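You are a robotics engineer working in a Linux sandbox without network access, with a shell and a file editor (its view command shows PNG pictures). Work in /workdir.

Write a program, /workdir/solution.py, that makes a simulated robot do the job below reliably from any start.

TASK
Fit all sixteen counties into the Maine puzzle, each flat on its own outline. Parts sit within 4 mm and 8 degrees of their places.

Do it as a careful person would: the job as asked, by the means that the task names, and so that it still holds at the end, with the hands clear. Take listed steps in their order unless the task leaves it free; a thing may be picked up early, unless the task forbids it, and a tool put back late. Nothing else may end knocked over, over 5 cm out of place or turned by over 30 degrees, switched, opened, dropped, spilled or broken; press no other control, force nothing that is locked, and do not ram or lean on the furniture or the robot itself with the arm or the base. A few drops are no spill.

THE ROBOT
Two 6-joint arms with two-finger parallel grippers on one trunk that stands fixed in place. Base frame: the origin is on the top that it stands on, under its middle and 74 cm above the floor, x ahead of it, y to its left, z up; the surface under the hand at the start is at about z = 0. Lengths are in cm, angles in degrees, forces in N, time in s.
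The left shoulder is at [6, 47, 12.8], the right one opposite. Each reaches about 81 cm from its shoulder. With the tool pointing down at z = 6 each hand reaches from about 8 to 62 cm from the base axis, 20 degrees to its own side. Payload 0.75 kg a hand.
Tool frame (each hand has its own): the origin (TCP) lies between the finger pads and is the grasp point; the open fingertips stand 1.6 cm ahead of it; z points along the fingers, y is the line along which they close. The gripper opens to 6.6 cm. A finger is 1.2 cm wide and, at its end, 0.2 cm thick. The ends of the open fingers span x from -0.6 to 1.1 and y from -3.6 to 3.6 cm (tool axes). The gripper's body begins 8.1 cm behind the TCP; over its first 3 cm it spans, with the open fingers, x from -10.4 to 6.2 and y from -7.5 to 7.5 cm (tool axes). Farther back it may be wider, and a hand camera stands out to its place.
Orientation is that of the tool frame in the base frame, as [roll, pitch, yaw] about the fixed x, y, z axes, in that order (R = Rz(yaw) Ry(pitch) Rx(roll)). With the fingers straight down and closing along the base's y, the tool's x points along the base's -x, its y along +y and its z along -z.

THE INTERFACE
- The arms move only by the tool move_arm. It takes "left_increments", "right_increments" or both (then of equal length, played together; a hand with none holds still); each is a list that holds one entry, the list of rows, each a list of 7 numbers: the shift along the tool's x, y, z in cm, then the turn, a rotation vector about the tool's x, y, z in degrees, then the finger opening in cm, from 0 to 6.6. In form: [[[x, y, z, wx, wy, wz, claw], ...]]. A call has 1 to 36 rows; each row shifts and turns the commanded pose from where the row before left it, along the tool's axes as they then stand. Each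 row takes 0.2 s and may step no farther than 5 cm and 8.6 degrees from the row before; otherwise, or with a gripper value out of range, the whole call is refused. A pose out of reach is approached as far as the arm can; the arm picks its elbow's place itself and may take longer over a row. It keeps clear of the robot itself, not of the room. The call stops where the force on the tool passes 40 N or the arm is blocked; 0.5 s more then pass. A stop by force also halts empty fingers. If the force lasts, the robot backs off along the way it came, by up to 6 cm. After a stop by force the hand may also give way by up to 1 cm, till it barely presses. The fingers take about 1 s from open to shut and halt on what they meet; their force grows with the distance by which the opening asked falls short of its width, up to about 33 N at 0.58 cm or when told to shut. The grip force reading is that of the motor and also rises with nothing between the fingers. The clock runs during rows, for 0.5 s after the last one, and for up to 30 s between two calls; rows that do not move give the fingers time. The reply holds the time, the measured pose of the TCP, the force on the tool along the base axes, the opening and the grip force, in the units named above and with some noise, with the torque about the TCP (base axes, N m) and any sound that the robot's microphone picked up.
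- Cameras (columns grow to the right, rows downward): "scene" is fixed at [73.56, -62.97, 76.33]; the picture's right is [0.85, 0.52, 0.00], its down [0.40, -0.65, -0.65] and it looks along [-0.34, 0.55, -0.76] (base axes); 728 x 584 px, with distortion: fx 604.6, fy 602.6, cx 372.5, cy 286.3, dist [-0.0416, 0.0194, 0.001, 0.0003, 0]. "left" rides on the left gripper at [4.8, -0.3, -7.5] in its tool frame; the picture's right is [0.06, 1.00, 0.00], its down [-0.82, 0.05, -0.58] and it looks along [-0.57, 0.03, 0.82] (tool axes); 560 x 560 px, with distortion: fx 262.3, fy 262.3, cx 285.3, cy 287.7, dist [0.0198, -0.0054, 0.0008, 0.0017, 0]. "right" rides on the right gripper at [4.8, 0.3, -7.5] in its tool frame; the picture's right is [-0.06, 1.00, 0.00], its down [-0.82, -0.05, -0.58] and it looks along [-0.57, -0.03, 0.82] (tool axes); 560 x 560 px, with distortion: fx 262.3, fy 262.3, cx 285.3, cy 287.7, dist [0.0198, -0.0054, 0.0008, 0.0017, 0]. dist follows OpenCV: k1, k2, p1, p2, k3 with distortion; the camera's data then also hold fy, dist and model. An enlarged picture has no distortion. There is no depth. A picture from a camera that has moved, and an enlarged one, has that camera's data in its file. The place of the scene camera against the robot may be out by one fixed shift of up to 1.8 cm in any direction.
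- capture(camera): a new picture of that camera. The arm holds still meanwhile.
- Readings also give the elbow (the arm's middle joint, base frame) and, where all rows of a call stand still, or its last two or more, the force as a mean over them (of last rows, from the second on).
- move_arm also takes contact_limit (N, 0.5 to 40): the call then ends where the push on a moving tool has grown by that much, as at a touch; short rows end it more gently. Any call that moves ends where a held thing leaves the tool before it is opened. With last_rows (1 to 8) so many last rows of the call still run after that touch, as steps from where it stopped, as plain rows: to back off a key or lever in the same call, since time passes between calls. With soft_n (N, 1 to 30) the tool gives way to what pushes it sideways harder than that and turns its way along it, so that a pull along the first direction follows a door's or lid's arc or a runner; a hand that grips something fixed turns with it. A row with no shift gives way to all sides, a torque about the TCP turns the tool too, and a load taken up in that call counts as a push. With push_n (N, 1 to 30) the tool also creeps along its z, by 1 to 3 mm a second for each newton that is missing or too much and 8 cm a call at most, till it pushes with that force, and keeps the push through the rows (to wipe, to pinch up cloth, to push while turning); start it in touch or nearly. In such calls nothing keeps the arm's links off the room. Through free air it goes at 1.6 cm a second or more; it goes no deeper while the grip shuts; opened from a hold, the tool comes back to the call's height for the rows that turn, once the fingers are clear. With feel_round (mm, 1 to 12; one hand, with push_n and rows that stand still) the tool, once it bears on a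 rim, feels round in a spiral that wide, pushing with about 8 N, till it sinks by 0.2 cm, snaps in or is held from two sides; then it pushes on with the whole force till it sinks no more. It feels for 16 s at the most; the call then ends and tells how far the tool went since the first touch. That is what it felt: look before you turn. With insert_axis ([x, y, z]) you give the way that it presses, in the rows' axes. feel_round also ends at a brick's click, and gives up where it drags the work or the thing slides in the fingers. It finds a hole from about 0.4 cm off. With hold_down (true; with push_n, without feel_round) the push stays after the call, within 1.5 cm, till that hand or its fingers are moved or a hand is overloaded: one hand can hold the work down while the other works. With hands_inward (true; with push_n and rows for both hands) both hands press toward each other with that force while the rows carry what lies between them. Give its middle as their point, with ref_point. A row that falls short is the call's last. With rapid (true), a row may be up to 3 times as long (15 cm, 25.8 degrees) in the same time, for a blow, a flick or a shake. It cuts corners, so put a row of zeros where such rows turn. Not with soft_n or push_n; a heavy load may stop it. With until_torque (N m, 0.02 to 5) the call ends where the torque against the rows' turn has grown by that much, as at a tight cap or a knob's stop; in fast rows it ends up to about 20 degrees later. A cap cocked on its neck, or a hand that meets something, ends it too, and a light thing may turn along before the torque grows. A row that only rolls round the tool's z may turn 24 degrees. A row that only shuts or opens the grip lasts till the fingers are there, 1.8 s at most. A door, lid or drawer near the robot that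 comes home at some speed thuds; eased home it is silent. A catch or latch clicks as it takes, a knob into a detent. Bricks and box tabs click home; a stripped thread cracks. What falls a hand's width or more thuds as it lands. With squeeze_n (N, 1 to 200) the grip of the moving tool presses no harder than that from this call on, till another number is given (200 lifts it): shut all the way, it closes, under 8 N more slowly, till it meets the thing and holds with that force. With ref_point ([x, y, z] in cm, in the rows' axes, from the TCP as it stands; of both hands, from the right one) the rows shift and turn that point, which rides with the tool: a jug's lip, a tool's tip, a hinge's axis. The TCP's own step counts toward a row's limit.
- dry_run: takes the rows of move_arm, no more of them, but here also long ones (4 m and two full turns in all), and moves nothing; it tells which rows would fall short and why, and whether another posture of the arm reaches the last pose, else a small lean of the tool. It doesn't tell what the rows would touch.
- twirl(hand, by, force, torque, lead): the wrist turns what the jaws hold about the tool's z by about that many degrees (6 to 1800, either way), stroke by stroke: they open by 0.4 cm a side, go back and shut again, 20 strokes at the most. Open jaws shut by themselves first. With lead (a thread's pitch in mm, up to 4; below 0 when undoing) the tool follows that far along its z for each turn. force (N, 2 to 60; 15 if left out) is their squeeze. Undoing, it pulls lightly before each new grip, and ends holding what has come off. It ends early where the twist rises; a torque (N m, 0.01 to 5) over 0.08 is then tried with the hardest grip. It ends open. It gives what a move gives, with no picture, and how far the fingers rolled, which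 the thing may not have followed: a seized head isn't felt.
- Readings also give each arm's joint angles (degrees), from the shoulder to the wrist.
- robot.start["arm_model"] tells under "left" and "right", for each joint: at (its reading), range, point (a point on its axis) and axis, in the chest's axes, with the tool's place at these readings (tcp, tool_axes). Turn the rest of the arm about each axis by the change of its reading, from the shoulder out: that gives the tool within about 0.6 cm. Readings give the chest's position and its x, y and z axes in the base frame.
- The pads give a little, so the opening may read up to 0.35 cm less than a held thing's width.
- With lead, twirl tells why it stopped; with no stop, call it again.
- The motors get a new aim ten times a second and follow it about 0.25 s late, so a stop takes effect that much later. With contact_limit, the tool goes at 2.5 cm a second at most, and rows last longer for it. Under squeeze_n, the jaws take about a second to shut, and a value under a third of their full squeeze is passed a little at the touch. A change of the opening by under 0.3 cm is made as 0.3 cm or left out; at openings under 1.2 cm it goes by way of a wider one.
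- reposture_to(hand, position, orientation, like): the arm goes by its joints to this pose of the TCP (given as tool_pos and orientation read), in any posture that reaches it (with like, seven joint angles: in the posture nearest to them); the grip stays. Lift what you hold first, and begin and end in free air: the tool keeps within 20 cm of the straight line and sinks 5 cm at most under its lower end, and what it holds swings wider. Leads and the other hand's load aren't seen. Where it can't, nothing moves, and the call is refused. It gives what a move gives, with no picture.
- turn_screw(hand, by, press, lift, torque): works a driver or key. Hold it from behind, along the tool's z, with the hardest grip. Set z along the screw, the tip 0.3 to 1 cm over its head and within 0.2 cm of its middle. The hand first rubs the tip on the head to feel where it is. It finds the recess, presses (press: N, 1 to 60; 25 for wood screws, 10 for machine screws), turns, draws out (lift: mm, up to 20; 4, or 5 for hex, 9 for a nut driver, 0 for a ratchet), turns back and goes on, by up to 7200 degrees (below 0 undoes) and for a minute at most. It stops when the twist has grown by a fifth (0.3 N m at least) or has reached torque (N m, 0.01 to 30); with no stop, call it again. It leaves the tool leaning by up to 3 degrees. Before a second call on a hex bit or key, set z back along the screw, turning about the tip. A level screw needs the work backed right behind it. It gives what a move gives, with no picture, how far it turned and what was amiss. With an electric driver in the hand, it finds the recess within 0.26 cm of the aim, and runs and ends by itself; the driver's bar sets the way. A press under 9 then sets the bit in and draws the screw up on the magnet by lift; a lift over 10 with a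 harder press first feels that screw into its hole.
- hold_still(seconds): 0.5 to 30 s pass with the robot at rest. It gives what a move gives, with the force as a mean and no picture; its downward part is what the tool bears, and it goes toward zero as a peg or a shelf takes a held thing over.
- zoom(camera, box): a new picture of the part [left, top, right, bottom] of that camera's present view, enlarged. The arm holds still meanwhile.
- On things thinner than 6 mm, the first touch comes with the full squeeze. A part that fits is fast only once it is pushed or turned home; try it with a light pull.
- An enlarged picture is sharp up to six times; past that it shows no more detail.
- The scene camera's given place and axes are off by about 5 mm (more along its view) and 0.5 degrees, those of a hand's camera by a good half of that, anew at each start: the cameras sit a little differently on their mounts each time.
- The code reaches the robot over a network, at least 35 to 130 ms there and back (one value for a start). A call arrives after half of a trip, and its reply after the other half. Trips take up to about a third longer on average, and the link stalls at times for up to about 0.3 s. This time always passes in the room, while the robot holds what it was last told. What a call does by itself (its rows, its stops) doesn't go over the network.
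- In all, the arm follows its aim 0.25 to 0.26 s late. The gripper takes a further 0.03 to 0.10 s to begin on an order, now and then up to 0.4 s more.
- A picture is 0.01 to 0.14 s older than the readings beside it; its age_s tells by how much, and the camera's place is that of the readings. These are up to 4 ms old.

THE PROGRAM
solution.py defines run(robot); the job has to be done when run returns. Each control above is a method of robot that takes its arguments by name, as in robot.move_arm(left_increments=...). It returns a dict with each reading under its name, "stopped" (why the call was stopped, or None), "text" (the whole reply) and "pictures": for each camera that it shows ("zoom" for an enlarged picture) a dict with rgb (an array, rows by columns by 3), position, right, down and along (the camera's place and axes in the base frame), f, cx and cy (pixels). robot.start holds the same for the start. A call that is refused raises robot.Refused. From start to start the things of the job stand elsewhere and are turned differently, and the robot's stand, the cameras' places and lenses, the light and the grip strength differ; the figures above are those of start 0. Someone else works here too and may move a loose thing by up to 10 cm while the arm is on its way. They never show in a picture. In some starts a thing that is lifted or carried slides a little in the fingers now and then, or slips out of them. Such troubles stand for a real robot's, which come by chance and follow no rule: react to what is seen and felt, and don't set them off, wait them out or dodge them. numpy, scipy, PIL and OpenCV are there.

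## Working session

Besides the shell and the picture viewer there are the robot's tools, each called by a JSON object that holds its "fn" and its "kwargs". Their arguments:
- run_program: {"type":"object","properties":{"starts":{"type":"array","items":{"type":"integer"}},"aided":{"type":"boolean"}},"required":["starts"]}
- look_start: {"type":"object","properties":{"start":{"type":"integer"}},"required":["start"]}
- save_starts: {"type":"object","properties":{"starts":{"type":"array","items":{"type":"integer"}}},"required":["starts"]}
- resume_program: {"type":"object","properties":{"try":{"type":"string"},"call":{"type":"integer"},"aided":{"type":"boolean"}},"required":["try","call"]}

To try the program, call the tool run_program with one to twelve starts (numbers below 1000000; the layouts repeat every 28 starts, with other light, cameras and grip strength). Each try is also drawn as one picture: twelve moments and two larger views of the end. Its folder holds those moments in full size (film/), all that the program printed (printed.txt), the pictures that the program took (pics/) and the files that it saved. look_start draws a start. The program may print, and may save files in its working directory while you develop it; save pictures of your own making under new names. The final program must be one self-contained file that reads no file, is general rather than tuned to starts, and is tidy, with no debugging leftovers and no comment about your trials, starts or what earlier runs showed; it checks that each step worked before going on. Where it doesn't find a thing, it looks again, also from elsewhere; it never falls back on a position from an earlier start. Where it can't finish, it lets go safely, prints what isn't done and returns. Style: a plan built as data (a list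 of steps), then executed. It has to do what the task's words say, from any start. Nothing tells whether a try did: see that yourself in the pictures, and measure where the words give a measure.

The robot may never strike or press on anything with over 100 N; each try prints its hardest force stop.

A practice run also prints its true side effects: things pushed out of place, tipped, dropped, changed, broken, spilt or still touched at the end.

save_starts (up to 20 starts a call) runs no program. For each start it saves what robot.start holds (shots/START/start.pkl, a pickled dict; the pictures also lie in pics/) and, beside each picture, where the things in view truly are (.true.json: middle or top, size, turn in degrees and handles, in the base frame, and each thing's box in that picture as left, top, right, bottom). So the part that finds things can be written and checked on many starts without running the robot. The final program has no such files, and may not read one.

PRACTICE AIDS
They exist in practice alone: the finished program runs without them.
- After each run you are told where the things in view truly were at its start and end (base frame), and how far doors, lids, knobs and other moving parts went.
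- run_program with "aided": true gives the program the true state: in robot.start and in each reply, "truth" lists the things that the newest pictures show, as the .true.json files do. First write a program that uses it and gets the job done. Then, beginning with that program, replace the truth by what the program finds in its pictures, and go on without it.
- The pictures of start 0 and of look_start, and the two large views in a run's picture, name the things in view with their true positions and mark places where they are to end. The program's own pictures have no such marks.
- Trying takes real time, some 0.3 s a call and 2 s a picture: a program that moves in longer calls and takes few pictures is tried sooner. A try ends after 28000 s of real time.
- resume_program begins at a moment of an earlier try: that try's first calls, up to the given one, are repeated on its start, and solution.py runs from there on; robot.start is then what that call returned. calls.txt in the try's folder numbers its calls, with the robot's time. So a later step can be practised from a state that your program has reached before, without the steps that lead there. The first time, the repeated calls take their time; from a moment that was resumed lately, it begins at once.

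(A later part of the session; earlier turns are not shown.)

View /workdir/runs/037_start1040/film.png

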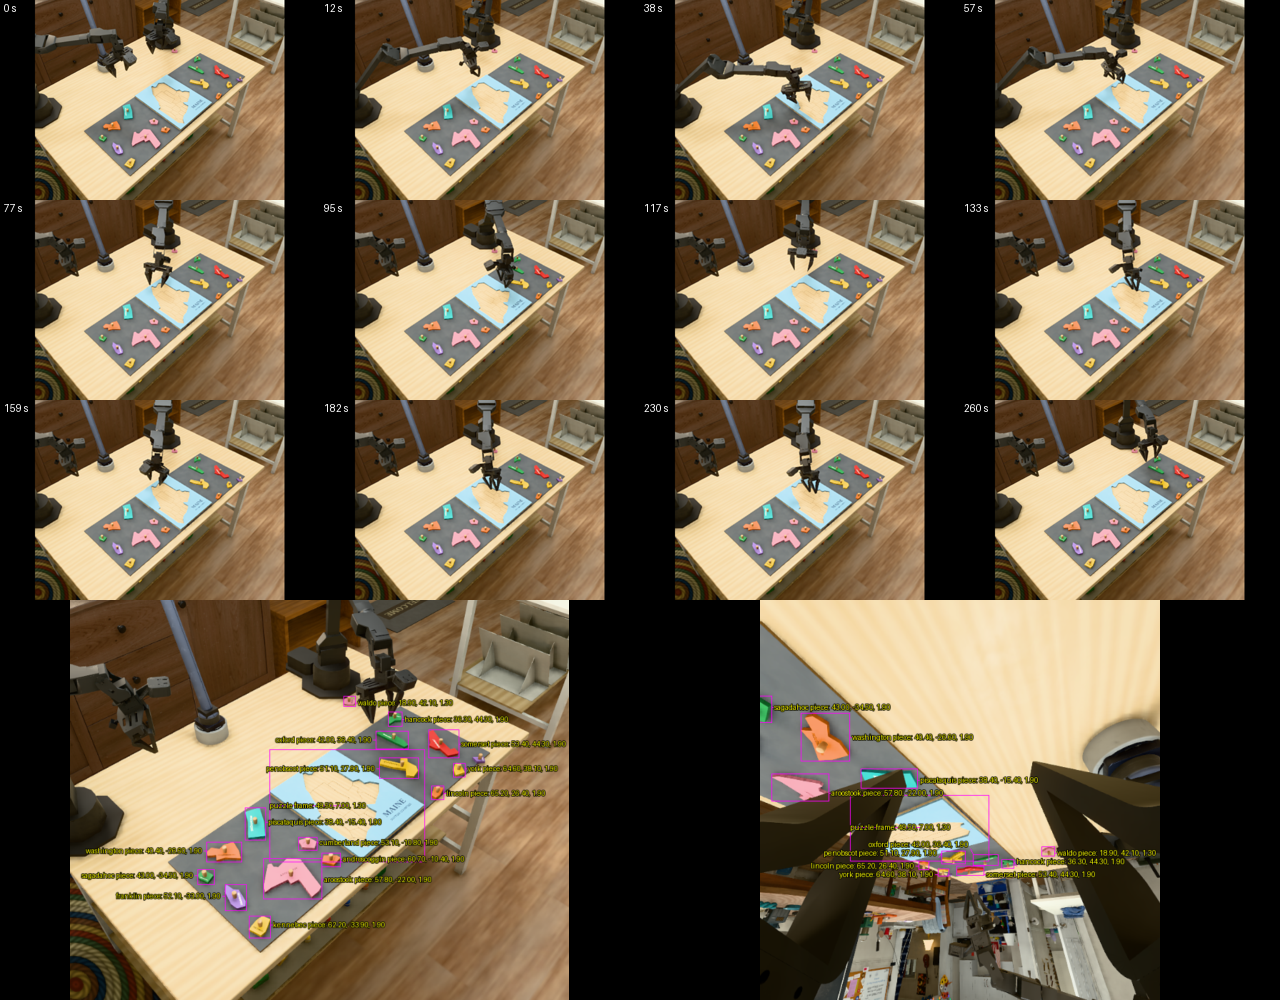

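```bash
cd /workdir && sed -n 420,860p solution.py
```

```text
            slopes.append(np.c_[np.radians(np.cross(points, gradient)), gradient])
            misses.append(((ray - (pixels - view.centre) / view.focal) * normals).sum(1) * depth)
            pixel.append(depth / view.focal)
        return np.vstack(slopes), np.concatenate(misses), np.concatenate(pixel)


def raised(samples, z):
    return at_height(samples[0], z), at_height(samples[1], 0)


RIM_EDGE = raised(sample_outline(RIM[::-1], 0.3, 0.15), FRAME_TOP)
OUTER_EDGE = raised(sample_outline(FRAME, 0.5, 0.3), FRAME_TOP)
PRINTED_LINES = raised(sample_segments(CORNERS[BORDERS[:, 0]], CORNERS[BORDERS[:, 1]], 0.3, 0.15), FLOOR)
BOARD = grid_points(-MAT_HALF + 2, MAT_HALF - 2, 1.0, 0).reshape(-1, 3)
MAT_SPOTS = BOARD[signed_distance(FRAME, BOARD) > 3] + MAT_TOP * UP


def frame_edges(view, T, reach):
    """The edge finder for the frame.

    The light can wipe out the printed lines and the top edge of a side that faces the camera, so these are sought
    only close by and count only where they are found.
    """
    points, directions = OUTER_EDGE
    facing = (np.cross(directions, UP) * (apply(inverse(T), view.eye) - points)).sum(1) > 0
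    blue = painted("blue") if reach > 0.5 else same_face("blue")
    found = [match_edges(view, T, *edge, reach, blue) for edge in (RIM_EDGE, (points[~facing], directions[~facing]))]
    if reach <= 0.2:
        for edge, likeness in ((PRINTED_LINES, None), ((points[facing], directions[facing]), blue)):
            *matches, _ = match_edges(view, T, *edge, reach, likeness)
            found.append((*matches, len(matches[0])))
    return found


def locate_camera(views, frame, spread, reaches, edges=frame_edges):
    """Finds the pose of the camera that took the views, by the frame that they show."""
    fit = Fit(edges, views, frame, spread, reaches, pivot=inverse(frame) @ views[0].pose)
    fit.pose = frame @ inverse(fit.pose) @ views[0].pose
    return fit


def spot_frame(view, low, high):
    """The frame's rough pose within that rectangle, by its pattern of blue and wood on grey, and a score."""
    pitch, half = 0.5, 23
    pixels = view.project(grid_points(np.subtract(low, half), np.add(high, half), pitch, FRAME_TOP))
    level = np.log(view.colours(pixels) + 20)
    features = np.dstack([level[..., 2] - level[..., 0], 0.5 * level[..., 1]])
    cells = grid_points((-half, -half), (half + 0.1, half + 0.1), pitch, 0)
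    pattern = np.zeros(cells.shape[:2] + (2,), np.float32)
    pattern[signed_distance(FRAME, cells) < 0] = 0.25, 0.25
    pattern[signed_distance(RIM, cells) < 0] = -0.3, 0.25
    counted = np.float32((np.abs(cells[..., 0]) < 16) & (np.abs(cells[..., 1]) < 16.5))
    best = -1.0, None
    for yaw in range(0, 360, 3):
        turn = cv2.getRotationMatrix2D((half / pitch, half / pitch), -yaw, 1)
        template, mask = (cv2.warpAffine(layer, turn, counted.shape, flags=cv2.INTER_NEAREST)
                          for layer in (pattern, counted))
        scores = np.nan_to_num(cv2.matchTemplate(features, template, cv2.TM_CCOEFF_NORMED, mask=mask), posinf=0)
        _, score, _, place = cv2.minMaxLoc(scores)
        if score > best[0]:
            best = score, flat_pose(*(np.add(low, pitch * np.array(place))), 0, yaw)
    return best[1], best[0]


def piece_edges(piece):
    """The edge finder for the top of a piece."""
    edge = raised(sample_outline(piece.outline, EDGE_PITCH, 0.1), THICKNESS)

    def edges(view, T, reach):
        view = view.without([knob_solid(T, 0.08 + reach / 3)])
        return [match_edges(view, T, *edge, reach, same_face(piece.colour))]

    return edges


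def puzzle_edges(pieces, frame):
    """The edge finder for the frame together with the pieces that lie in it."""
    def edges(view, T, reach):
        placed = [(piece, T @ inverse(frame) @ piece.pose) for piece in pieces]
        found = frame_edges(view.without_pieces(placed, 0.1 + reach / 2), T, reach)
        view = view.without([knob_solid(place, 0.08 + reach / 3) for _, place in placed])
        for piece, place in placed:
            for points, *rest in piece_edges(piece)(view, place, reach):
                found.append((apply(inverse(T) @ place, points), *rest))
        return found

    return edges


def spot_piece(view, piece, low, high, z, pitch, count, turned=180):
    """The likeliest poses of the piece in that rectangle at height z, by the run of the edges and the paint within.

    They lie apart, or are turned against each other by more than turned.
    """
    pitch = max(pitch, piece.radius / 28)
    cells = grid_points(low, high, pitch / 2, z + THICKNESS)
    pixels = view.project(cells)
    rgb, shown = (cv2.blur(np.float32(layer), (2, 2))[::2, ::2] for layer in (view.colours(pixels), view.shows(pixels)))
    across, along = (cv2.Sobel(np.log(rgb + 40), -1, *axis) / 4 for axis in ((1, 0), (0, 1)))
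    weight = cv2.erode(shown, np.ones((3, 3))) / ((across ** 2 + along ** 2).sum(2) + 0.08 ** 2)
    paint = (paint_likeness(rgb, piece.colour) + paint_likeness(rgb, piece.colour, faded=True)) / 2
    evidence = np.dstack([(along ** 2 - across ** 2).sum(2) * weight, -2 * (across * along).sum(2) * weight,
                          paint * shown])
    half = int(piece.radius / pitch) + 2
    points, directions = sample_outline(piece.outline, pitch / 2, 0.1)
    inner = sample_outline(grown(piece.outline, -0.3), pitch / 2, 0.1)[0]
    found = []
    for yaw in np.linspace(0, 360, 3 * half, endpoint=False):
        turn = rot("z", yaw)[:2, :2]
        template = np.zeros((2 * half + 1, 2 * half + 1, 3), np.float32)
        run = 2 * (np.arctan2(directions[:, 1], directions[:, 0]) + np.radians(yaw))
        for layer, (places, values) in enumerate([(points, np.cos(run)), (points, np.sin(run)), (inner, 0.5)]):
            columns, rows = np.int32(np.round(places @ turn.T / pitch)).T + half
            np.add.at(template[..., layer], (rows, columns), values / len(places))
        scores = cv2.matchTemplate(np.float32(evidence), template, cv2.TM_CCORR)
        for _ in range(count):
            _, score, _, (column, row) = cv2.minMaxLoc(scores)
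            found.append((score, flat_pose(*cells[2 * (row + half), 2 * (column + half), :2], z, yaw)))
            cv2.circle(scores, (column, row), int(2 / pitch), 0, -1)
    distinct = []
    for score, T in sorted(found, key=lambda item: -item[0]):
        if score > 0.35 and len(distinct) < count and all(
                np.linalg.norm(T[:2, 3] - other[:2, 3]) > 2 or abs(wrapped(yaw_of(T) - yaw_of(other))) > turned
                for other in distinct):
            distinct.append(T)
    return distinct


def recognise(view, piece, planes, tilt):
    """The best fit of the piece to what lies near the origin of one of these planes, tilted about that much, or None.

    A fit that is free to tilt can take the side of the piece for a part of its top.
    """
    margin, fits = np.full(2, piece.radius + 3), []
    for plane in planes:
        local = copy.copy(view)
        local.pose = inverse(plane) @ view.pose
        doubt = tilt + tilt_of(plane) / 3
        fits += [Fit(piece_edges(piece), [view], plane @ guess, (doubt, doubt, 10, 1, 1, 0.3), reaches + FINE)
                 for guess in spot_piece(local, piece, -margin, margin, 0, 0.08, 4, 15)
                 for reaches in ((0.5, 0.35, 0.25), (0.2,))]
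    return likeliest(view, piece, fits)


def likeliest(view, piece, fits):
    return max(filter(None, fits), default=None,
               key=lambda fit: (fit.share + 0.2 * knob_seen(view, piece, fit.pose)) * (fit.count > 20))


def face_colours(view, piece, T):
    face = view.project(apply(T, at_height(sample_outline(grown(piece.outline, -0.3), 0.2, 0)[0], THICKNESS)))[None]
    return view.colours(face)[view.without([knob_solid(T)]).shows(face)]


def paint_seen(view, piece, T):
    """Whether any of the piece's paint shows where its face should be."""
    face = face_colours(view, piece, T)
    return len(face) > 0 and paint_likeness(face, piece.colour).mean() > 0.05


def knob_seen(view, piece, T):
    """How much of where the knob should be shows bare wood that stands out from the piece's face."""
    knob = view.project(apply(T, box((-0.3, 0, 0.3), (-0.3, 0, 0.3), np.linspace(1.0, KNOB_TOP - 0.2, 6))))[None]
    knob, face = view.colours(knob)[view.shows(knob)], face_colours(view, piece, T)
    if len(knob) == 0 or len(face) == 0:
        return 0.0
    return np.mean(paint_likeness(knob, "wood") * (same_face(piece.colour)(knob, np.median(face, 0)[None]) < 0.6))


# -------------------------------------------------------------------------------------------------- arms

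UPPER_ARM, FOREARM, HAND = 30.59, 30.0, 20.0
ELBOW_KINK = 11.31
WRIST_TO_TOOL = rot("y", 90)
POINTING_DOWN = rot("y", 180)
JOINT_LOW = np.array([-165, -98, ELBOW_KINK + 9, -160, 8, -166])
JOINT_HIGH = np.array([76, 66, 172, 160, 121, 166])
JOINT_JITTER = np.array([0.07, 0.10, 0.12, 0.06, 0.06, 0.06])
# How far off the model may be: joint zeros, the arm's foot (turn, shift), the camera on its mount (turn, shift).
MODEL_SPREAD = np.array([4.0] * 6 + [1.0] * 3 + [1.5] * 3 + [0.4] * 3 + [0.3] * 3)
WIDE_OPEN, EMPTY_WIDTH = 6.6, 0.45
SAFE_HEIGHT = FLOOR + KNOB_TOP + 1.0


def finger_solids(opening):
    solids = []
    for side in (-1, 1):
        inner = side * opening / 2
        solids.append(np.vstack([box((-0.55, 0.75), (inner, inner + side * 0.25), [1.75]),
                                 box((-2.3, 2.3), (inner, inner + side * 2.7), [-4.5]),
                                 box((-2.3, 2.3), (inner, inner + side * 2.7), [-8.0])]))
    return solids


BODY_SOLIDS = [box((-2.4, 2.4), (-7.5, 7.5), (-7.6, -11)), box((-4, 4), (-4.5, 4.5), (-8, -20)),
               np.vstack([box([4.0], (-1.3, 1.3), (-6.9, -10)), box([5.7], (-1.3, 1.3), [-6.8]),
                          box([6.9], (-1.3, 1.3), (-8.5, -10))]),
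               np.vstack([box([-2], (-3, 3), (-9, -15)), box([-10.4], (-3, 3), (-10.5, -15)),
                          box([-7], (-3, 3), [-8.1])])]


def jacobian(pose_at, q):
    now = pose_at(q)
    return np.array([step_between(now, pose_at(q + 0.01 * row)) / 0.01 for row in np.eye(6)]).T


def picture_pose(picture):
    u, _, v = np.linalg.svd(np.array([picture["right"], picture["down"], picture["along"]]).T)
    return pose(u @ v, picture["position"])


class Camera:
    """Takes undistorted pictures of the whole view or of a part of it."""

    def __init__(self, robot, name):
        self.robot, self.name = robot, name
        picture = robot.start["pictures"][name]
        self.focal, self.centre = picture["f"], np.array([picture["cx"], picture["cy"]])
        self.size = np.array(picture["rgb"].shape[1::-1])
        self.gains = np.ones(3)
        self.pose = picture_pose(picture)

    def pixels(self, points):
        local = apply(inverse(self.pose), points)
        return self.focal * local[..., :2] / np.maximum(local[..., 2:], 0.5) + self.centre

    def look(self, points=None):
        """A view of everything, or an enlarged one of the points, with at most 45 pixels to a centimetre."""
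        middle, half = self.size / 2, self.size / 2
        if points is not None:
            most = np.clip(45 * np.linalg.norm(points.mean(0) - self.pose[:3, 3]) / self.focal, 1, 6)
            pixels = np.clip(self.pixels(points), 0, self.size)
            half = half * np.clip((1.1 * np.ptp(pixels, axis=0) / self.size).max(), 1 / most, 1)
            middle = np.clip((pixels.min(0) + pixels.max(0)) / 2, half, self.size - half)
        corners = [int(round(value)) for value in (*(middle - half), *(middle + half))]
        return View(self.robot.zoom(camera=self.name, box=corners)["pictures"]["zoom"], self.pose, self.gains)

    def balance(self, view, T=np.eye(4)):
        """Sets the colour gains so that the mat, which lies at T, comes out grey; tells whether it is in view."""
        pixels = view.project(apply(T, MAT_SPOTS))[None]
        colours = view.colours(pixels)[view.shows(pixels)] + 1
        if len(colours) < 50:
            return False
        odds = colours / np.maximum(WHITE - colours, 1)
        darker = colours.max(1) <= np.percentile(colours.max(1), 70)
        self.gains = self.gains * np.median((odds[:, 1:2] / odds)[darker], 0)
        return True


class Arm:
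    """One arm: its kinematic model, corrected by what its camera sees, and moves that allow for friction."""

    def __init__(self, robot, hand):
        self.robot, self.hand = robot, hand
        self.side = 1 if hand == "right" else -1
        self.shoulder = np.array([6.0, -47.0 * self.side, 12.8])
        self.camera = Camera(robot, hand)
        self.mount = inverse(self.read_pose(robot.start)) @ self.camera.pose
        self.base = np.eye(4)
        self.errors = np.zeros(18)
        self.foot, self.drift = np.eye(4), np.eye(4)
        self.sightings = []
        self.order, self.safe_height = WIDE_OPEN, SAFE_HEIGHT
        self.load, self.held, self.taken_at = None, np.eye(4), None
        self.take(robot.start)
        self.aim, self.aim_known = self.joints.copy(), False
        self.bias, self.usual_bias = np.zeros(6), np.zeros(6)

    # The model.

    def read_pose(self, reply):
        angles = reply[self.hand + "_orientation"]
        return pose(Rotation.from_euler("xyz", angles, degrees=True).as_matrix(), reply[self.hand + "_tool_pos"])

    def take(self, reply):
        """Merges the readings of the joints and of the tool's pose."""
        q = np.delete(reply[self.hand + "_joint angles"], 2)
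        weights = 1 / np.array([0.03] * 3 + [0.008] * 3)
        slopes = jacobian(lambda joints: self.links(joints)[2], q) * weights[:, None]
        miss = step_between(self.links(q)[2], self.read_pose(reply)) * weights
        self.joints = q + np.linalg.solve(slopes.T @ slopes + np.eye(6) / 0.04 ** 2, slopes.T @ miss)
        self.width = reply[self.hand + "_width"]
        self.refresh()

    def refresh(self):
        self.foot = self.drift @ self.footing(self.errors)
        self.camera.pose = self.drift @ self.camera_at(self.joints, self.errors)
        if self.load:
            self.load.pose = self.tool @ self.held

    def links(self, q):
        """The elbow, the wrist and the tool's pose in the robot's frame, by the uncorrected model."""
        waist = rot("z", self.side * q[0])
        forearm = waist @ rot("y", q[1] + q[2] - 90)
        elbow = self.shoulder + UPPER_ARM * (waist @ rot("y", q[1] + ELBOW_KINK - 90))[:, 0]
        wrist = elbow + FOREARM * forearm[:, 0]
        axes = forearm @ rot("x", self.side * q[3]) @ rot("y", q[4]) @ rot("x", self.side * q[5]) @ WRIST_TO_TOOL
        return elbow, wrist, pose(axes, wrist + HAND * axes[:, 2])

    def solve(self, T):
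        wrist = T[:3, 3] - HAND * T[:3, 2] - self.shoulder
        span = np.linalg.norm(wrist)
        if not 2 < span < UPPER_ARM + FOREARM:
            return None
        waist, rise = np.degrees([np.arctan2(wrist[1], wrist[0]), np.arcsin(wrist[2] / span)])
        upper, lower = (np.degrees(np.arccos((a * a + span * span - b * b) / (2 * a * span)))
                        for a, b in ((UPPER_ARM, FOREARM), (FOREARM, UPPER_ARM)))
        m = (rot("z", waist) @ rot("y", lower - rise)).T @ T[:3, :3] @ WRIST_TO_TOOL.T
        twist, bend, roll = np.degrees([np.arctan2(m[1, 0], -m[2, 0]), np.arccos(np.clip(m[0, 0], -1, 1)),
                                        np.arctan2(m[0, 1], m[0, 2])])
        return np.array([self.side * waist, 90 - ELBOW_KINK - rise - upper, ELBOW_KINK + upper + lower,
                         self.side * twist, bend, self.side * roll])

    def footing(self, errors):
        return stepped(self.base @ pose(position=self.shoulder), errors[6:12]) @ pose(position=-self.shoulder)

    def camera_at(self, q, errors):
        return stepped(self.footing(errors) @ self.links(q + errors[:6])[2] @ self.mount, errors[12:])

    def tool_at(self, q):
        return self.foot @ self.links(q + self.errors[:6])[2]

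    @property
    def tool(self):
        return self.tool_at(self.joints)

    @property
    def root(self):
        return apply(self.foot, self.shoulder)

    def joints_for(self, T, slack=0.0):
        """The joint readings at which the tool truly stands at T, or None if it cannot."""
        q = self.solve(inverse(self.foot) @ T)
        if q is not None:
            q = q - self.errors[:6]
            if np.all(q > JOINT_LOW - slack) and np.all(q < JOINT_HIGH + slack):
                return q
        return None

    def joints_to_bring(self, target):
        """The joint readings at which the load, or else the knob between the fingers, is at the target."""
        q = self.joints_for(target @ inverse(self.held), 3.0)
        if q is None:
            raise Setback("out of reach")
        return q

    def leaning(self, position, lean, roll, aside=0.0):
        """A tool pose that points away from the shoulder by lean and is rolled about its own axis."""
        outward = np.asarray(position) - self.root
        heading = np.degrees(np.arctan2(outward[1], outward[0])) + aside
        return pose(rot("z", heading) @ rot("y", -lean) @ POINTING_DOWN @ rot("z", roll), position)

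    def solids(self, margin=0.1):
        """Convex solids that hold the gripper and the arm."""
        elbow, wrist, _ = self.links(self.joints + self.errors[:6])
        foot = self.shoulder * [1, 1, 0]
        chain = apply(self.foot, [foot, self.shoulder, elbow, wrist])
        pad = box((-1, 1), (-1, 1), (-1, 1))
        parts = [apply(self.tool, (solid[:, None] + margin * pad).reshape(-1, 3))
                 for solid in finger_solids(self.width) + BODY_SOLIDS]
        return parts + [np.vstack([a + 4.5 * pad, b + 4.5 * pad]) for a, b in zip(chain, chain[1:])]

    def correct(self, camera_pose):
        """Shifts the model so that the camera stands where it was found to be. This lasts until the arm travels on."""
        self.drift = camera_pose @ inverse(self.camera_at(self.joints, self.errors))
        self.refresh()

    def learn(self, fit):
        """Adds a camera pose that was found on the frame, and fits the model to all of them."""
        spread = np.linalg.inv(fit.information + 1e-3 * np.eye(6)) + np.diag([0.03 ** 2] * 3 + [0.012 ** 2] * 3)
        self.sightings.append((self.joints.copy(), fit.pose, np.linalg.cholesky(np.linalg.inv(spread)).T))

        def misses(errors):
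            return np.concatenate([weight @ step_between(seen, self.camera_at(q, errors))
                                   for q, seen, weight in self.sightings] + [errors / MODEL_SPREAD])

        self.errors = least_squares(misses, self.errors, x_scale=MODEL_SPREAD).x
        self.refresh()

    # Moves.

    def leverage(self, q):
        """How far out the weight hangs from the shoulder and from the elbow, in arm's lengths."""
        elbow, wrist, tool = self.links(q)
        weight = 0.35 * elbow + 0.65 * (wrist + 6 * tool[:3, 2])
        outward = rot("z", self.side * q[0])[:, 0]
        return (weight - self.shoulder) @ outward / 50, (weight - elbow) @ outward / 25

    def sag(self, q):
        shoulder, elbow = self.leverage(q)
        return np.array([0, -1.4 * shoulder, -0.45 * elbow, 0, 0, 0])

    def friction(self, q):
        return np.array([0.36, 0.25 + 0.75 * max(self.leverage(q)[0], 0.2), 0.36, 0.14, 0.16, 0.3])

    def send(self, aims, stride=3.5):
        """Takes the commanded joints through these values."""
        rows, before, last = [], self.links(self.aim)[2], self.aim
        for aim in aims:
            for count in itertools.count(1):
                poses = [before] + [self.links(q)[2] for q in np.linspace(last, aim, count + 1)[1:]]
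                steps = np.array([step_between(a, b) for a, b in zip(poses, poses[1:])])
                if (np.linalg.norm(steps[:, :3], axis=1).max() < 8.0
                        and np.linalg.norm(steps[:, 3:], axis=1).max() < stride):
                    break
            rows += [[*map(float, step[3:]), *map(float, step[:3]), self.order] for step in steps]
            before, last = poses[-1], aim
        rows.append([0.0] * 6 + [self.order])
        for first in range(0, len(rows), 36):
            reply = self.robot.move_arm(**{self.hand + "_increments": [rows[first:first + 36]]})
            self.take(reply)
            if self.load and self.width < EMPTY_WIDTH:
                self.load.found, self.load = False, None
                self.break_off("the piece slipped out")
            if reply["stopped"] or "out of reach" in reply["text"]:
                self.break_off(reply["stopped"] or "the hand falls short")
        self.aim = last

    def break_off(self, trouble):
        """Ends a move that has gone wrong, after which the commanded pose is no longer known."""
        self.aim, self.aim_known, self.bias = self.joints.copy(), False, self.usual_bias.copy()
        raise Setback(trouble)

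    def drive(self, path, stride=3.5, free=True):
        """Takes the joints through these readings, leading each by its friction; one that stays is left slack.

        What else the joints lag by is learnt from moves in free air. That changes as the command travels.
        """
        before, aims = self.joints, []
        for q in path:
            aims.append(q + self.sag(q) + self.friction(q) * np.sign(q - before))
            way, before = np.sign(q - before), q
        change = step_between(self.links(self.aim)[2], self.links(aims[-1] + self.bias)[2])
        travel = np.linalg.norm(change[3:]) + 0.5 * np.linalg.norm(change[:3])
        self.bias = self.usual_bias + np.exp(-travel / 1.5) * (self.bias - self.usual_bias)
        start = self.joints
        self.send([aim + self.bias for aim in aims], stride)
        if free:
            lead, band = self.aim - self.joints - self.sag(self.joints), self.friction(self.joints)
            sliding = (way * (self.joints - start) > 0.07) | (np.abs(self.joints - start) > 2)
            stuck = np.where(way * (path[-1] - self.joints) > 0, lead - 0.85 * way * band,
```

```bash
cd /workdir && sed -n 860,1270p solution.py
```

```text
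            stuck = np.where(way * (path[-1] - self.joints) > 0, lead - 0.85 * way * band,
                             np.clip(self.bias, lead - band, lead + band))
            self.bias = np.where(sliding & (way != 0), lead - way * band, stuck)
            if np.abs(self.bias).max() > 5:
                self.break_off("the arm does not follow")
            self.usual_bias += 0.1 * np.clip(self.bias - self.usual_bias, -1, 1) * sliding

    def reposture(self, q):
        """Goes to these joint readings by an absolute order, after which the commanded pose is known."""
        T = self.links(q)[2]
        angles = Rotation.from_matrix(T[:3, :3]).as_euler("xyz", degrees=True)
        self.take(self.robot.reposture_to(hand=self.hand, position=T[:3, 3].tolist(), orientation=angles.tolist(),
                                          like=np.insert(q, 2, 0).tolist()))
        self.aim, self.aim_known, self.bias = q, True, self.usual_bias.copy()

    def lowest(self, q):
        """The height of the lowest point of the gripper and its load at these joint readings."""
        points = finger_solids(self.order) + BODY_SOLIDS
        if self.load:
            points.append(apply(self.held, at_height(self.load.outline, 0)))
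        return apply(self.tool_at(q), np.vstack(points))[:, 2].min()

    def clear(self, q, extra=0.0):
        """These joint readings, changed if need be so that the gripper and its load are above the safe height."""
        rise = self.safe_height + extra - self.lowest(q)
        if rise <= 0:
            return q
        straight = self.joints_for(lifted(self.tool_at(q), rise), 3.0)
        if straight is not None and straight[2] > JOINT_LOW[2] + 6 and np.abs(straight - q).max() < 4 * rise + 2:
            return straight
        reach = np.linalg.norm((self.tool_at(q)[:3, 3] - self.root)[:2])
        return q - np.eye(6)[1] * np.degrees(rise / max(reach, 15))

    def rise(self, extra=0.0):
        if self.lowest(self.joints) < self.safe_height + extra - 0.3:
            self.drive([self.clear(self.joints, extra)], 1.5)

    def travel(self, goal):
        """Rises clear of the knobs and goes across to above the goal: joint readings, or a pose for the load."""
        if not self.aim_known:
            self.rise(1.5)
            self.reposture(self.joints + self.sag(self.joints))
        self.drift = np.eye(4)
        self.refresh()
        start, end = self.clear(self.joints), self.clear(goal if goal.ndim == 1 else self.joints_to_bring(goal))
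        path = [self.clear(joints) for joints in np.linspace(start, end, 2 + int(np.abs(end - start).max() / 12))]
        self.drive(path[0 if self.lowest(self.joints) < self.safe_height else 1:], 4.0)

    def error(self, target):
        """The step that takes the load, or else the knob between the fingers, to the target."""
        return step_between(self.tool @ self.held, target)

    def move(self, target, stride=3.5, free=True):
        self.drive([self.joints_to_bring(target)], stride, free)

    def nudge(self, target, tolerance, free=True):
        """One step toward the target, by the joints that bring it nearest.

        Each joint that has to move adds some jitter, so those that are not needed stay put.
        """
        wanted = self.error(target) / tolerance
        slopes = jacobian(lambda q: self.tool_at(q) @ self.held, self.joints) / np.array(tolerance)[:, None]
        options = []
        for chosen in itertools.product((False, True), repeat=6):
            used = slopes * chosen
            change = np.linalg.solve(used.T @ used + 0.05 * np.eye(6), used.T @ wanted) * chosen
            cost = np.sum((used @ change - wanted) ** 2) + np.sum((used * JOINT_JITTER) ** 2)
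            options.append((cost if any(chosen) else np.inf, tuple(change)))
        self.drive([self.joints + min(options)[1]], 0.5, free)

    def settle(self, target, tolerance, tries, level=True):
        """Nudges until the error lies within the tolerance. A tilt takes all joints, so it is put right first."""
        if level and np.any(np.abs(self.error(target)[:2]) > tolerance[:2]):
            self.move(target, 0.5)
        for _ in range(tries):
            if np.all(np.abs(self.error(target)[2:]) < tolerance[2:]):
                break
            self.nudge(target, tolerance)
        if np.linalg.norm(self.error(target)[3:]) > 0.8:
            raise Setback("something holds the hand off")

    def grip(self, opening):
        self.order = opening
        self.send([])


# ---------------------------------------------------------------------------------------------- planning

PICK_OPENING, TIGHT_OPENING = 3.0, 1.9
HOVER = 0.1


def room(outline, others, shifts):
    """How far the outline, in the frame's coordinates, keeps from the rim and the others at each shift."""
    moved = outline + shifts[:, None]
    gaps = [-signed_distance(RIM, moved).max(1), signed_distance(outline, RIM - shifts[:, None]).min(1)]
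    for other in others:
        gaps += [signed_distance(other, moved).min(1), signed_distance(outline, other - shifts[:, None]).min(1)]
    return np.min(gaps, 0)


def way_in(piece, others):
    """Where to lower the piece between the others so that it can slide on to its goal, and the room it has there."""
    outline = piece.footprint(piece.goal)
    others = [other for other in others if signed_distance(outline, other).min() < 2]
    shifts = np.vstack([grid_points((-size, -size), (1.01 * size, 1.01 * size), size / 10, 0).reshape(-1, 3)[:, :2]
                        for size in (0.25, 1.0)])
    rooms = room(outline, others, shifts)
    least = min(0.02, room(outline, others, np.zeros((1, 2)))[0]) - 0.02
    best = next(k for k in np.argsort(0.06 * np.linalg.norm(shifts, axis=1) - np.minimum(rooms, 0.28))
                if room(outline, others, np.linspace((0, 0), shifts[k], 10)).min() >= least)
    return shifted(piece.goal, [*shifts[best], 0]), rooms[best]


def grasp_pose(heading, lean):
    """The tool's pose, in a piece's coordinates, with the knob between the fingertips."""
    axes = rot("z", heading) @ rot("y", -lean) @ POINTING_DOWN
    past_knob = (0.9 - 0.65 * abs(np.sin(np.radians(lean)))) / np.cos(np.radians(lean))
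    return pose(axes, 2.0 * UP - axes @ [0.1, 0, 1.75 - past_knob])


GRASPS = np.array([grasp_pose(heading, lean)
                   for lean in (-55, -48, -42, -35, -28, -20, -10, 0, 10, 20, 28, 35, 42, 48, 55)
                   for heading in range(0, 360, 10)])


def faces_of(solid):
    return np.unique(ConvexHull(solid).equations.round(4), axis=0)


KNOB_FACES = faces_of(knob_solid(np.eye(4), 0.12))


@functools.lru_cache
def gripper_faces(opening):
    """The faces of the two fingers as one solid, and of the parts of the gripper's body."""
    return [faces_of(solid) for solid in [np.vstack(finger_solids(opening))] + BODY_SOLIDS]


def covered(eye, points, solids):
    """Which points are hidden from the eye by the convex solids, given by their faces."""
    hidden = np.zeros(len(points), bool)
    for faces in solids:
        slope = (points - eye) @ faces[:, :3].T
        crossing = -(faces[:, :3] @ eye + faces[:, 3]) / (slope + 1e-12)
        hidden |= np.where(slope < 0, crossing, 0).max(1) < np.where(slope > 0, crossing, 1).min(1)
    return hidden


def hiding_cost(piece, grasp, hand_eye, scene_eye):
    """How badly the grasp hides the piece's edge from the two cameras, given in the tool's coordinates."""
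    edge = at_height(sample_outline(piece.outline, EDGE_PITCH, 0.1)[0], THICKNESS)
    gripper = gripper_faces(1.2)
    seen = sum(np.sum(~covered(eye, apply(inverse(grasp), edge), solids)
                      & ~covered(apply(grasp, eye), edge, [KNOB_FACES]))
               for eye, solids in ((hand_eye, gripper[:1]), (scene_eye, gripper)))
    return 3 * max(1 - seen / 70, 0) ** 2


def failure_costs(piece, arm):
    """How much each grasp is like those that have failed on this piece."""
    return sum(np.exp(-3 * (3 - np.einsum("kij,ij->k", GRASPS[:, :3, :3], grasp[:3, :3])))
               for failed_arm, grasp in piece.failures if failed_arm is arm)


def gripper_gap(tool, opening, balls, parts=slice(None)):
    """How far the gripper keeps from these balls (x, y, z, radius)."""
    local = apply(inverse(tool), balls[:, :3])
    return min(((local @ faces[:, :3].T + faces[:, 3]).max(1) - balls[:, 3]).min()
               for faces in gripper_faces(opening)[parts])


def body_gap(tool, balls):
    """How far the gripper's body keeps from the balls, and above anything that lies flat."""
    return min(gripper_gap(tool, TIGHT_OPENING, balls, slice(1, None)),
               apply(tool, np.vstack(BODY_SOLIDS))[:, 2].min() - FRAME_TOP - THICKNESS)


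def grasp_cost(arm, tool, opening, balls):
    """How awkward it is for the arm to work at that pose; infinite where it cannot."""
    q = arm.joints_for(tool)
    if q is None or arm.joints_for(lifted(tool, 1.5)) is None:
        return np.inf
    gap, headroom = gripper_gap(tool, opening, balls, slice(1)), body_gap(tool, balls)
    if gap < -0.15 or headroom < 0.2:
        return np.inf
    to_own_foot = gripper_gap(arm.links(q)[2], opening, np.array([[*arm.shoulder[:2], z, 0] for z in (0, 3, 6)]))
    limits = np.minimum(q - JOINT_LOW, JOINT_HIGH - q)
    camera_slant = tilt_of(tool @ pose(rot("y", 155)))
    bend = q[2] - ELBOW_KINK
    return ((35 / bend) ** 2 + (26 / bend) ** 4 + (18 / q[4]) ** 2 + np.sum(np.maximum(1 - limits / 8, 0) ** 2) * 2
            + (tilt_of(tool @ pose(POINTING_DOWN)) / 35) ** 2 + (camera_slant / 55) ** 4
            + 4 * max(1 - gap / 0.35, 0) ** 2 + 4 * max(1 - headroom / 1.5, 0) ** 2
            + 3 * max(12 - to_own_foot, 0) ** 2)


# ------------------------------------------------------------------------------------------ the work area

PARKED = np.array([62.0, -35.0, 125.0, 0.0, 75.0, 0.0])
# Where a hand looks at the frame from: place (x toward its own side), lean, roll, heading of the lean.
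FRAME_VIEWS = [((2, 10, 15), 15, 0, 0), ((6, 6, 10), 20, 80, 25), ((-4, 9, 9), 25, 160, 0), ((2, -3, 9), 35, 150, -20),
               ((8, 0, 8), 5, -80, 0), ((3, 4, 8), 30, -155, 35), ((-1, 12, 7), 5, -30, 0), ((20, 6, 16), 15, 20, 0)]
MAT_VIEW = ((30, 8, 16), 5, 0, 0)
LOOKOUTS = np.array([(25, 0, 80, 0, 85, 0), (48, 10, 68, 0, 85, 0), (0, 5, 75, 0, 85, 0), (55, -25, 105, 0, 100, 90)])
TABLE = np.array([-60.0, -25.0]), np.array([60.0, 46.0])
WHOLE_FRAME = at_height(1.15 * FRAME, FRAME_TOP)
# The share of its edges that a piece has to show.
FLAWLESS, SURE, DOUBTFUL, GLIMPSED = 0.88, 0.74, 0.55, 0.4


class Workplace:
    """What lies where, and the ways of finding that out."""

    def __init__(self, robot):
        self.scene = Camera(robot, "scene")
        self.arms = {hand: Arm(robot, hand) for hand in ("right", "left")}
        self.pieces = {name: Piece(name) for name in LEANINGS}
        self.frame = np.eye(4)

    def others(self, piece=None):
        return [other for other in self.pieces.values() if other is not piece and other.pose is not None]

    def near(self, piece, T, margin):
        return [other for other in self.others(piece)
                if np.linalg.norm(other.pose[:2, 3] - T[:2, 3]) < piece.radius + other.radius + margin]

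    def beside(self, piece):
        return list(filter(self.lies_in_recess, self.near(piece, piece.pose, 4)))

    def loads(self):
        return [arm.load for arm in self.arms.values() if arm.load]

    def in_frame(self, piece):
        return inverse(self.frame) @ piece.pose

    def height_over_floor(self, piece):
        """How far the highest point of the piece's underside lies over the floor of the frame."""
        return apply(piece.pose, at_height(piece.outline, 0))[:, 2].max() - FLOOR

    def is_over_frame(self, T):
        return signed_distance(FRAME, (inverse(self.frame) @ T)[:3, 3]) < 0

    def lies_in_recess(self, piece):
        return (piece.found and piece not in self.loads() and self.height_over_floor(piece) < 0.3
                and signed_distance(RIM, self.in_frame(piece)[:3, 3]) < 0)

    def is_seated(self, piece):
        error = step_between(piece.home, self.in_frame(piece))
        return self.lies_in_recess(piece) and np.linalg.norm(error[3:5]) < 0.3 and abs(error[2]) < 5

    def is_nearly_there(self, piece):
        return (piece.found and self.height_over_floor(piece) < 0.45
                and alike(piece.goal, self.in_frame(piece), 10, 6, 0.5))

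    def ground(self, points):
        """The height on which a piece would lie at each point."""
        local = apply(inverse(self.frame), points)
        return np.select([signed_distance(RIM, local) < 0, signed_distance(FRAME, local) < 0,
                          signed_distance(MAT, points) < 0], [FLOOR, FRAME_TOP, MAT_TOP], 0.0)

    def lies_level(self, piece, T, margin):
        """Whether the piece at T keeps off the others and has its middle on the highest ground under it."""
        outline = piece.footprint(T)
        under = self.ground(at_height(sample_outline(grown(outline, margin), 0.5, 0)[0], 0))
        gaps = (min(signed_distance(outline, other).min(), signed_distance(other, outline).min())
                for other in map(Piece.footprint, self.near(piece, T, 2 * margin)))
        return self.ground(knob_solid(T, margin)).min() >= under.max() and all(gap > 2 * margin for gap in gaps)

    def mind_heights(self):
        """Has the hands travel over the highest knob, and well over that while a piece is lost."""
        tops = [knob_solid(piece.pose, 0)[:, 2].max() + 0.9 if piece.found else SAFE_HEIGHT + 4
                for piece in self.pieces.values()]
        for arm in self.arms.values():
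            arm.safe_height = max(SAFE_HEIGHT, *tops)

    def make_way(self, arm=None):
        for other in self.arms.values():
            if other is not arm and np.abs(other.joints - PARKED).max() > 8:
                other.travel(PARKED)

    # Views.

    def look(self, camera, points=None):
        """A view less what the arms cover."""
        view = camera.look(points)
        return view.without([solid for arm in self.arms.values()
                             for solid in (arm.solids()[:2] if camera is arm.camera else arm.solids(0.2))])

    def view_of(self, piece, view, T):
        """The view less the knobs of the pieces near T and less what a hand holds, other than this piece."""
        knobs = [knob_solid(other.pose) for other in self.near(piece, T, 4) if other.found]
        held = [(load, load.pose) for load in self.loads() if load is not piece]
        return view.without(knobs).without_pieces(held, 0.2)

    def fit_piece(self, piece, views, spread):
        """A fit near the piece's known pose. A poor one may have caught on wrong edges, so then others are tried."""
        edges, views = piece_edges(piece), [self.view_of(piece, view, piece.pose) for view in views]
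        fit = Fit(edges, views, piece.pose, spread, (0.3,) + FINE)
        if fit.share > FLAWLESS or fit.in_view < 15:
            return fit
        starts = [(piece.pose, reaches + FINE) for reaches in ((), (0.6, 0.4, 0.3), (1.2, 0.8, 0.5, 0.3))]
        starts += [(shifted(piece.pose, 0.18 * way), FINE) for way in np.vstack([np.eye(3), -np.eye(3)])
                   if np.abs(way) @ spread[3:] > 0.1]
        best = max((Fit(edges, views, T, spread, reaches) for T, reaches in starts), key=lambda other: other.count)
        return best if best.count > 1.05 * fit.count + 2 else fit

    def refit_flat(self, piece, views):
        """Refines the pose of a piece that lies in the recess, and returns the fit."""
        piece.pose = flat_pose(*piece.pose[:2, 3], FLOOR, yaw_of(piece.pose))
        fit = self.fit_piece(piece, views, (0.001, 0.001, 2, 0.15, 0.15, 0.001))
        if fit.good(0.65, 25):
            piece.pose = fit.pose
        return fit

    # The frame.

    def move_frame(self, T):
        """Notes the frame's new pose; what lies in it goes along."""
        for piece in filter(self.lies_in_recess, self.others()):
            piece.pose = T @ self.in_frame(piece)
        self.frame = T

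    def fit_frame(self, view, guess, reaches):
        placed = [(piece, guess @ self.in_frame(piece) if self.lies_in_recess(piece) else piece.pose)
                  for piece in self.others() if piece.found]
        return Fit(frame_edges, [view.without_pieces(placed, 0.15)], guess, (0.001, 0.001, 3, 1, 1, 0.001), reaches)

    def track_frame(self):
        """Finds the frame again with the scene camera; tells whether it does."""
        view = self.look(self.scene, apply(self.frame, WHOLE_FRAME))
        fit = self.fit_frame(view, self.frame, (0.6, 0.45, 0.3, 0.15, 0.1))
        if not fit.good(0.6, 60):
            rough, _ = spot_frame(self.look(self.scene), self.frame[:2, 3] - 15, self.frame[:2, 3] + 15)
            view = self.look(self.scene, apply(rough, WHOLE_FRAME))
            fit = self.fit_frame(view, rough, (1.5, 0.8, 0.4, 0.2, 0.12, 0.1))
        if fit.good(0.6, 60):
            self.move_frame(fit.pose)
        return fit.good(0.6, 60)

    # The pieces.

    def identify(self, piece, camera, around, share=SURE, count=25):
        """Looks closely near that point; tells whether the piece is there: level, on other pieces or askew.

        A poor match will do where it agrees with what was seen before. In the frame the paint has to show, since
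        the piece's empty place has the same edges.
        """
        level = pose(position=[*around[:2], self.ground(around)])
        view = self.view_of(piece, self.look(camera, piece.surroundings(2, level)), level)
        fit = recognise(view, piece, [level], 1.2)
        if fit and not (fit.good(DOUBTFUL, count) and self.lies_level(piece, fit.pose, 0.15)):
            fit = likeliest(view, piece, [fit, recognise(view, piece, [piece.pose] * piece.found + [level], 5)])
            if not fit.good(0.9, count):
                planes = [lifted(level, height) for height in (THICKNESS, 1.6, KNOB_TOP) if camera is not self.scene]
                planes += [stepped(level, [*np.degrees(0.7 / piece.radius) * rot("z", heading)[:, 0], 0, 0, 0.35])
                           for heading in range(0, 360, 45)]
                askew = recognise(view, piece, planes, 5)
                if askew and askew.good(max(0.85, fit.share + 0.08), count):
                    fit = askew
        if fit and piece.found and alike(piece.pose, fit.pose, 8, 5, 0.6):
            share = GLIMPSED
        piece.found = bool(fit and fit.good(share, count)
                           and (paint_seen(view, piece, fit.pose) or not self.is_over_frame(fit.pose)))
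        if piece.found:
            piece.pose = fit.pose
        return piece.found

    def search(self, camera, pieces, share=SURE):
        """Seeks the pieces in all that the camera shows, the large ones first; returns those not found."""
        view = self.look(camera) if pieces else None
        for piece in sorted(pieces, key=lambda piece: -piece.area):
            known = [(other, other.pose) for other in self.others() if other.found and other.colour == piece.colour]
            count = 0.4 * len(sample_outline(piece.outline, EDGE_PITCH, 0.1)[0])
            guesses = spot_piece(view.without_pieces(known, 0.1), piece, *TABLE, MAT_TOP, 0.2, 3)
            for guess in guesses + [piece.pose] * (piece.pose is not None and camera is self.scene):
                if self.identify(piece, camera, guess[:3, 3], share, count):
                    break
        return [piece for piece in pieces if not piece.found]

    def find(self, pieces):
        """Seeks the pieces with the scene camera, then from above with the hands' cameras; tells if all are found.

        At last a doubtful match will do, since the hand looks again before it takes hold.
        """
        self.make_way()
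        self.track_frame()
        missing = self.search(self.scene, self.search(self.scene, pieces, FLAWLESS))
        for lookout, arm in itertools.product(LOOKOUTS, self.arms.values()):
            if missing:
                self.make_way(arm)
                arm.order = WIDE_OPEN
                arm.travel(np.float64(lookout))
                missing = self.search(arm.camera, missing)
        if missing:
            self.make_way()
            missing = self.search(self.scene, missing, DOUBTFUL)
        for piece in missing:
            piece.pose = None
        return not missing

    def resight(self, arm, piece, spread):
        """Refines the piece's pose with the hand's camera; tells whether it is seen there."""
        view = self.look(arm.camera, piece.surroundings(1))
        fit = self.fit_piece(piece, [view], spread)
        seen = fit.good(DOUBTFUL, 10) or fit.good(GLIMPSED, 30)
        if seen:
            piece.pose = fit.pose
        return seen

    def look_round(self, piece):
        """The scene camera's view of the piece; brings the frame and the pieces beside it up to date by that."""
```

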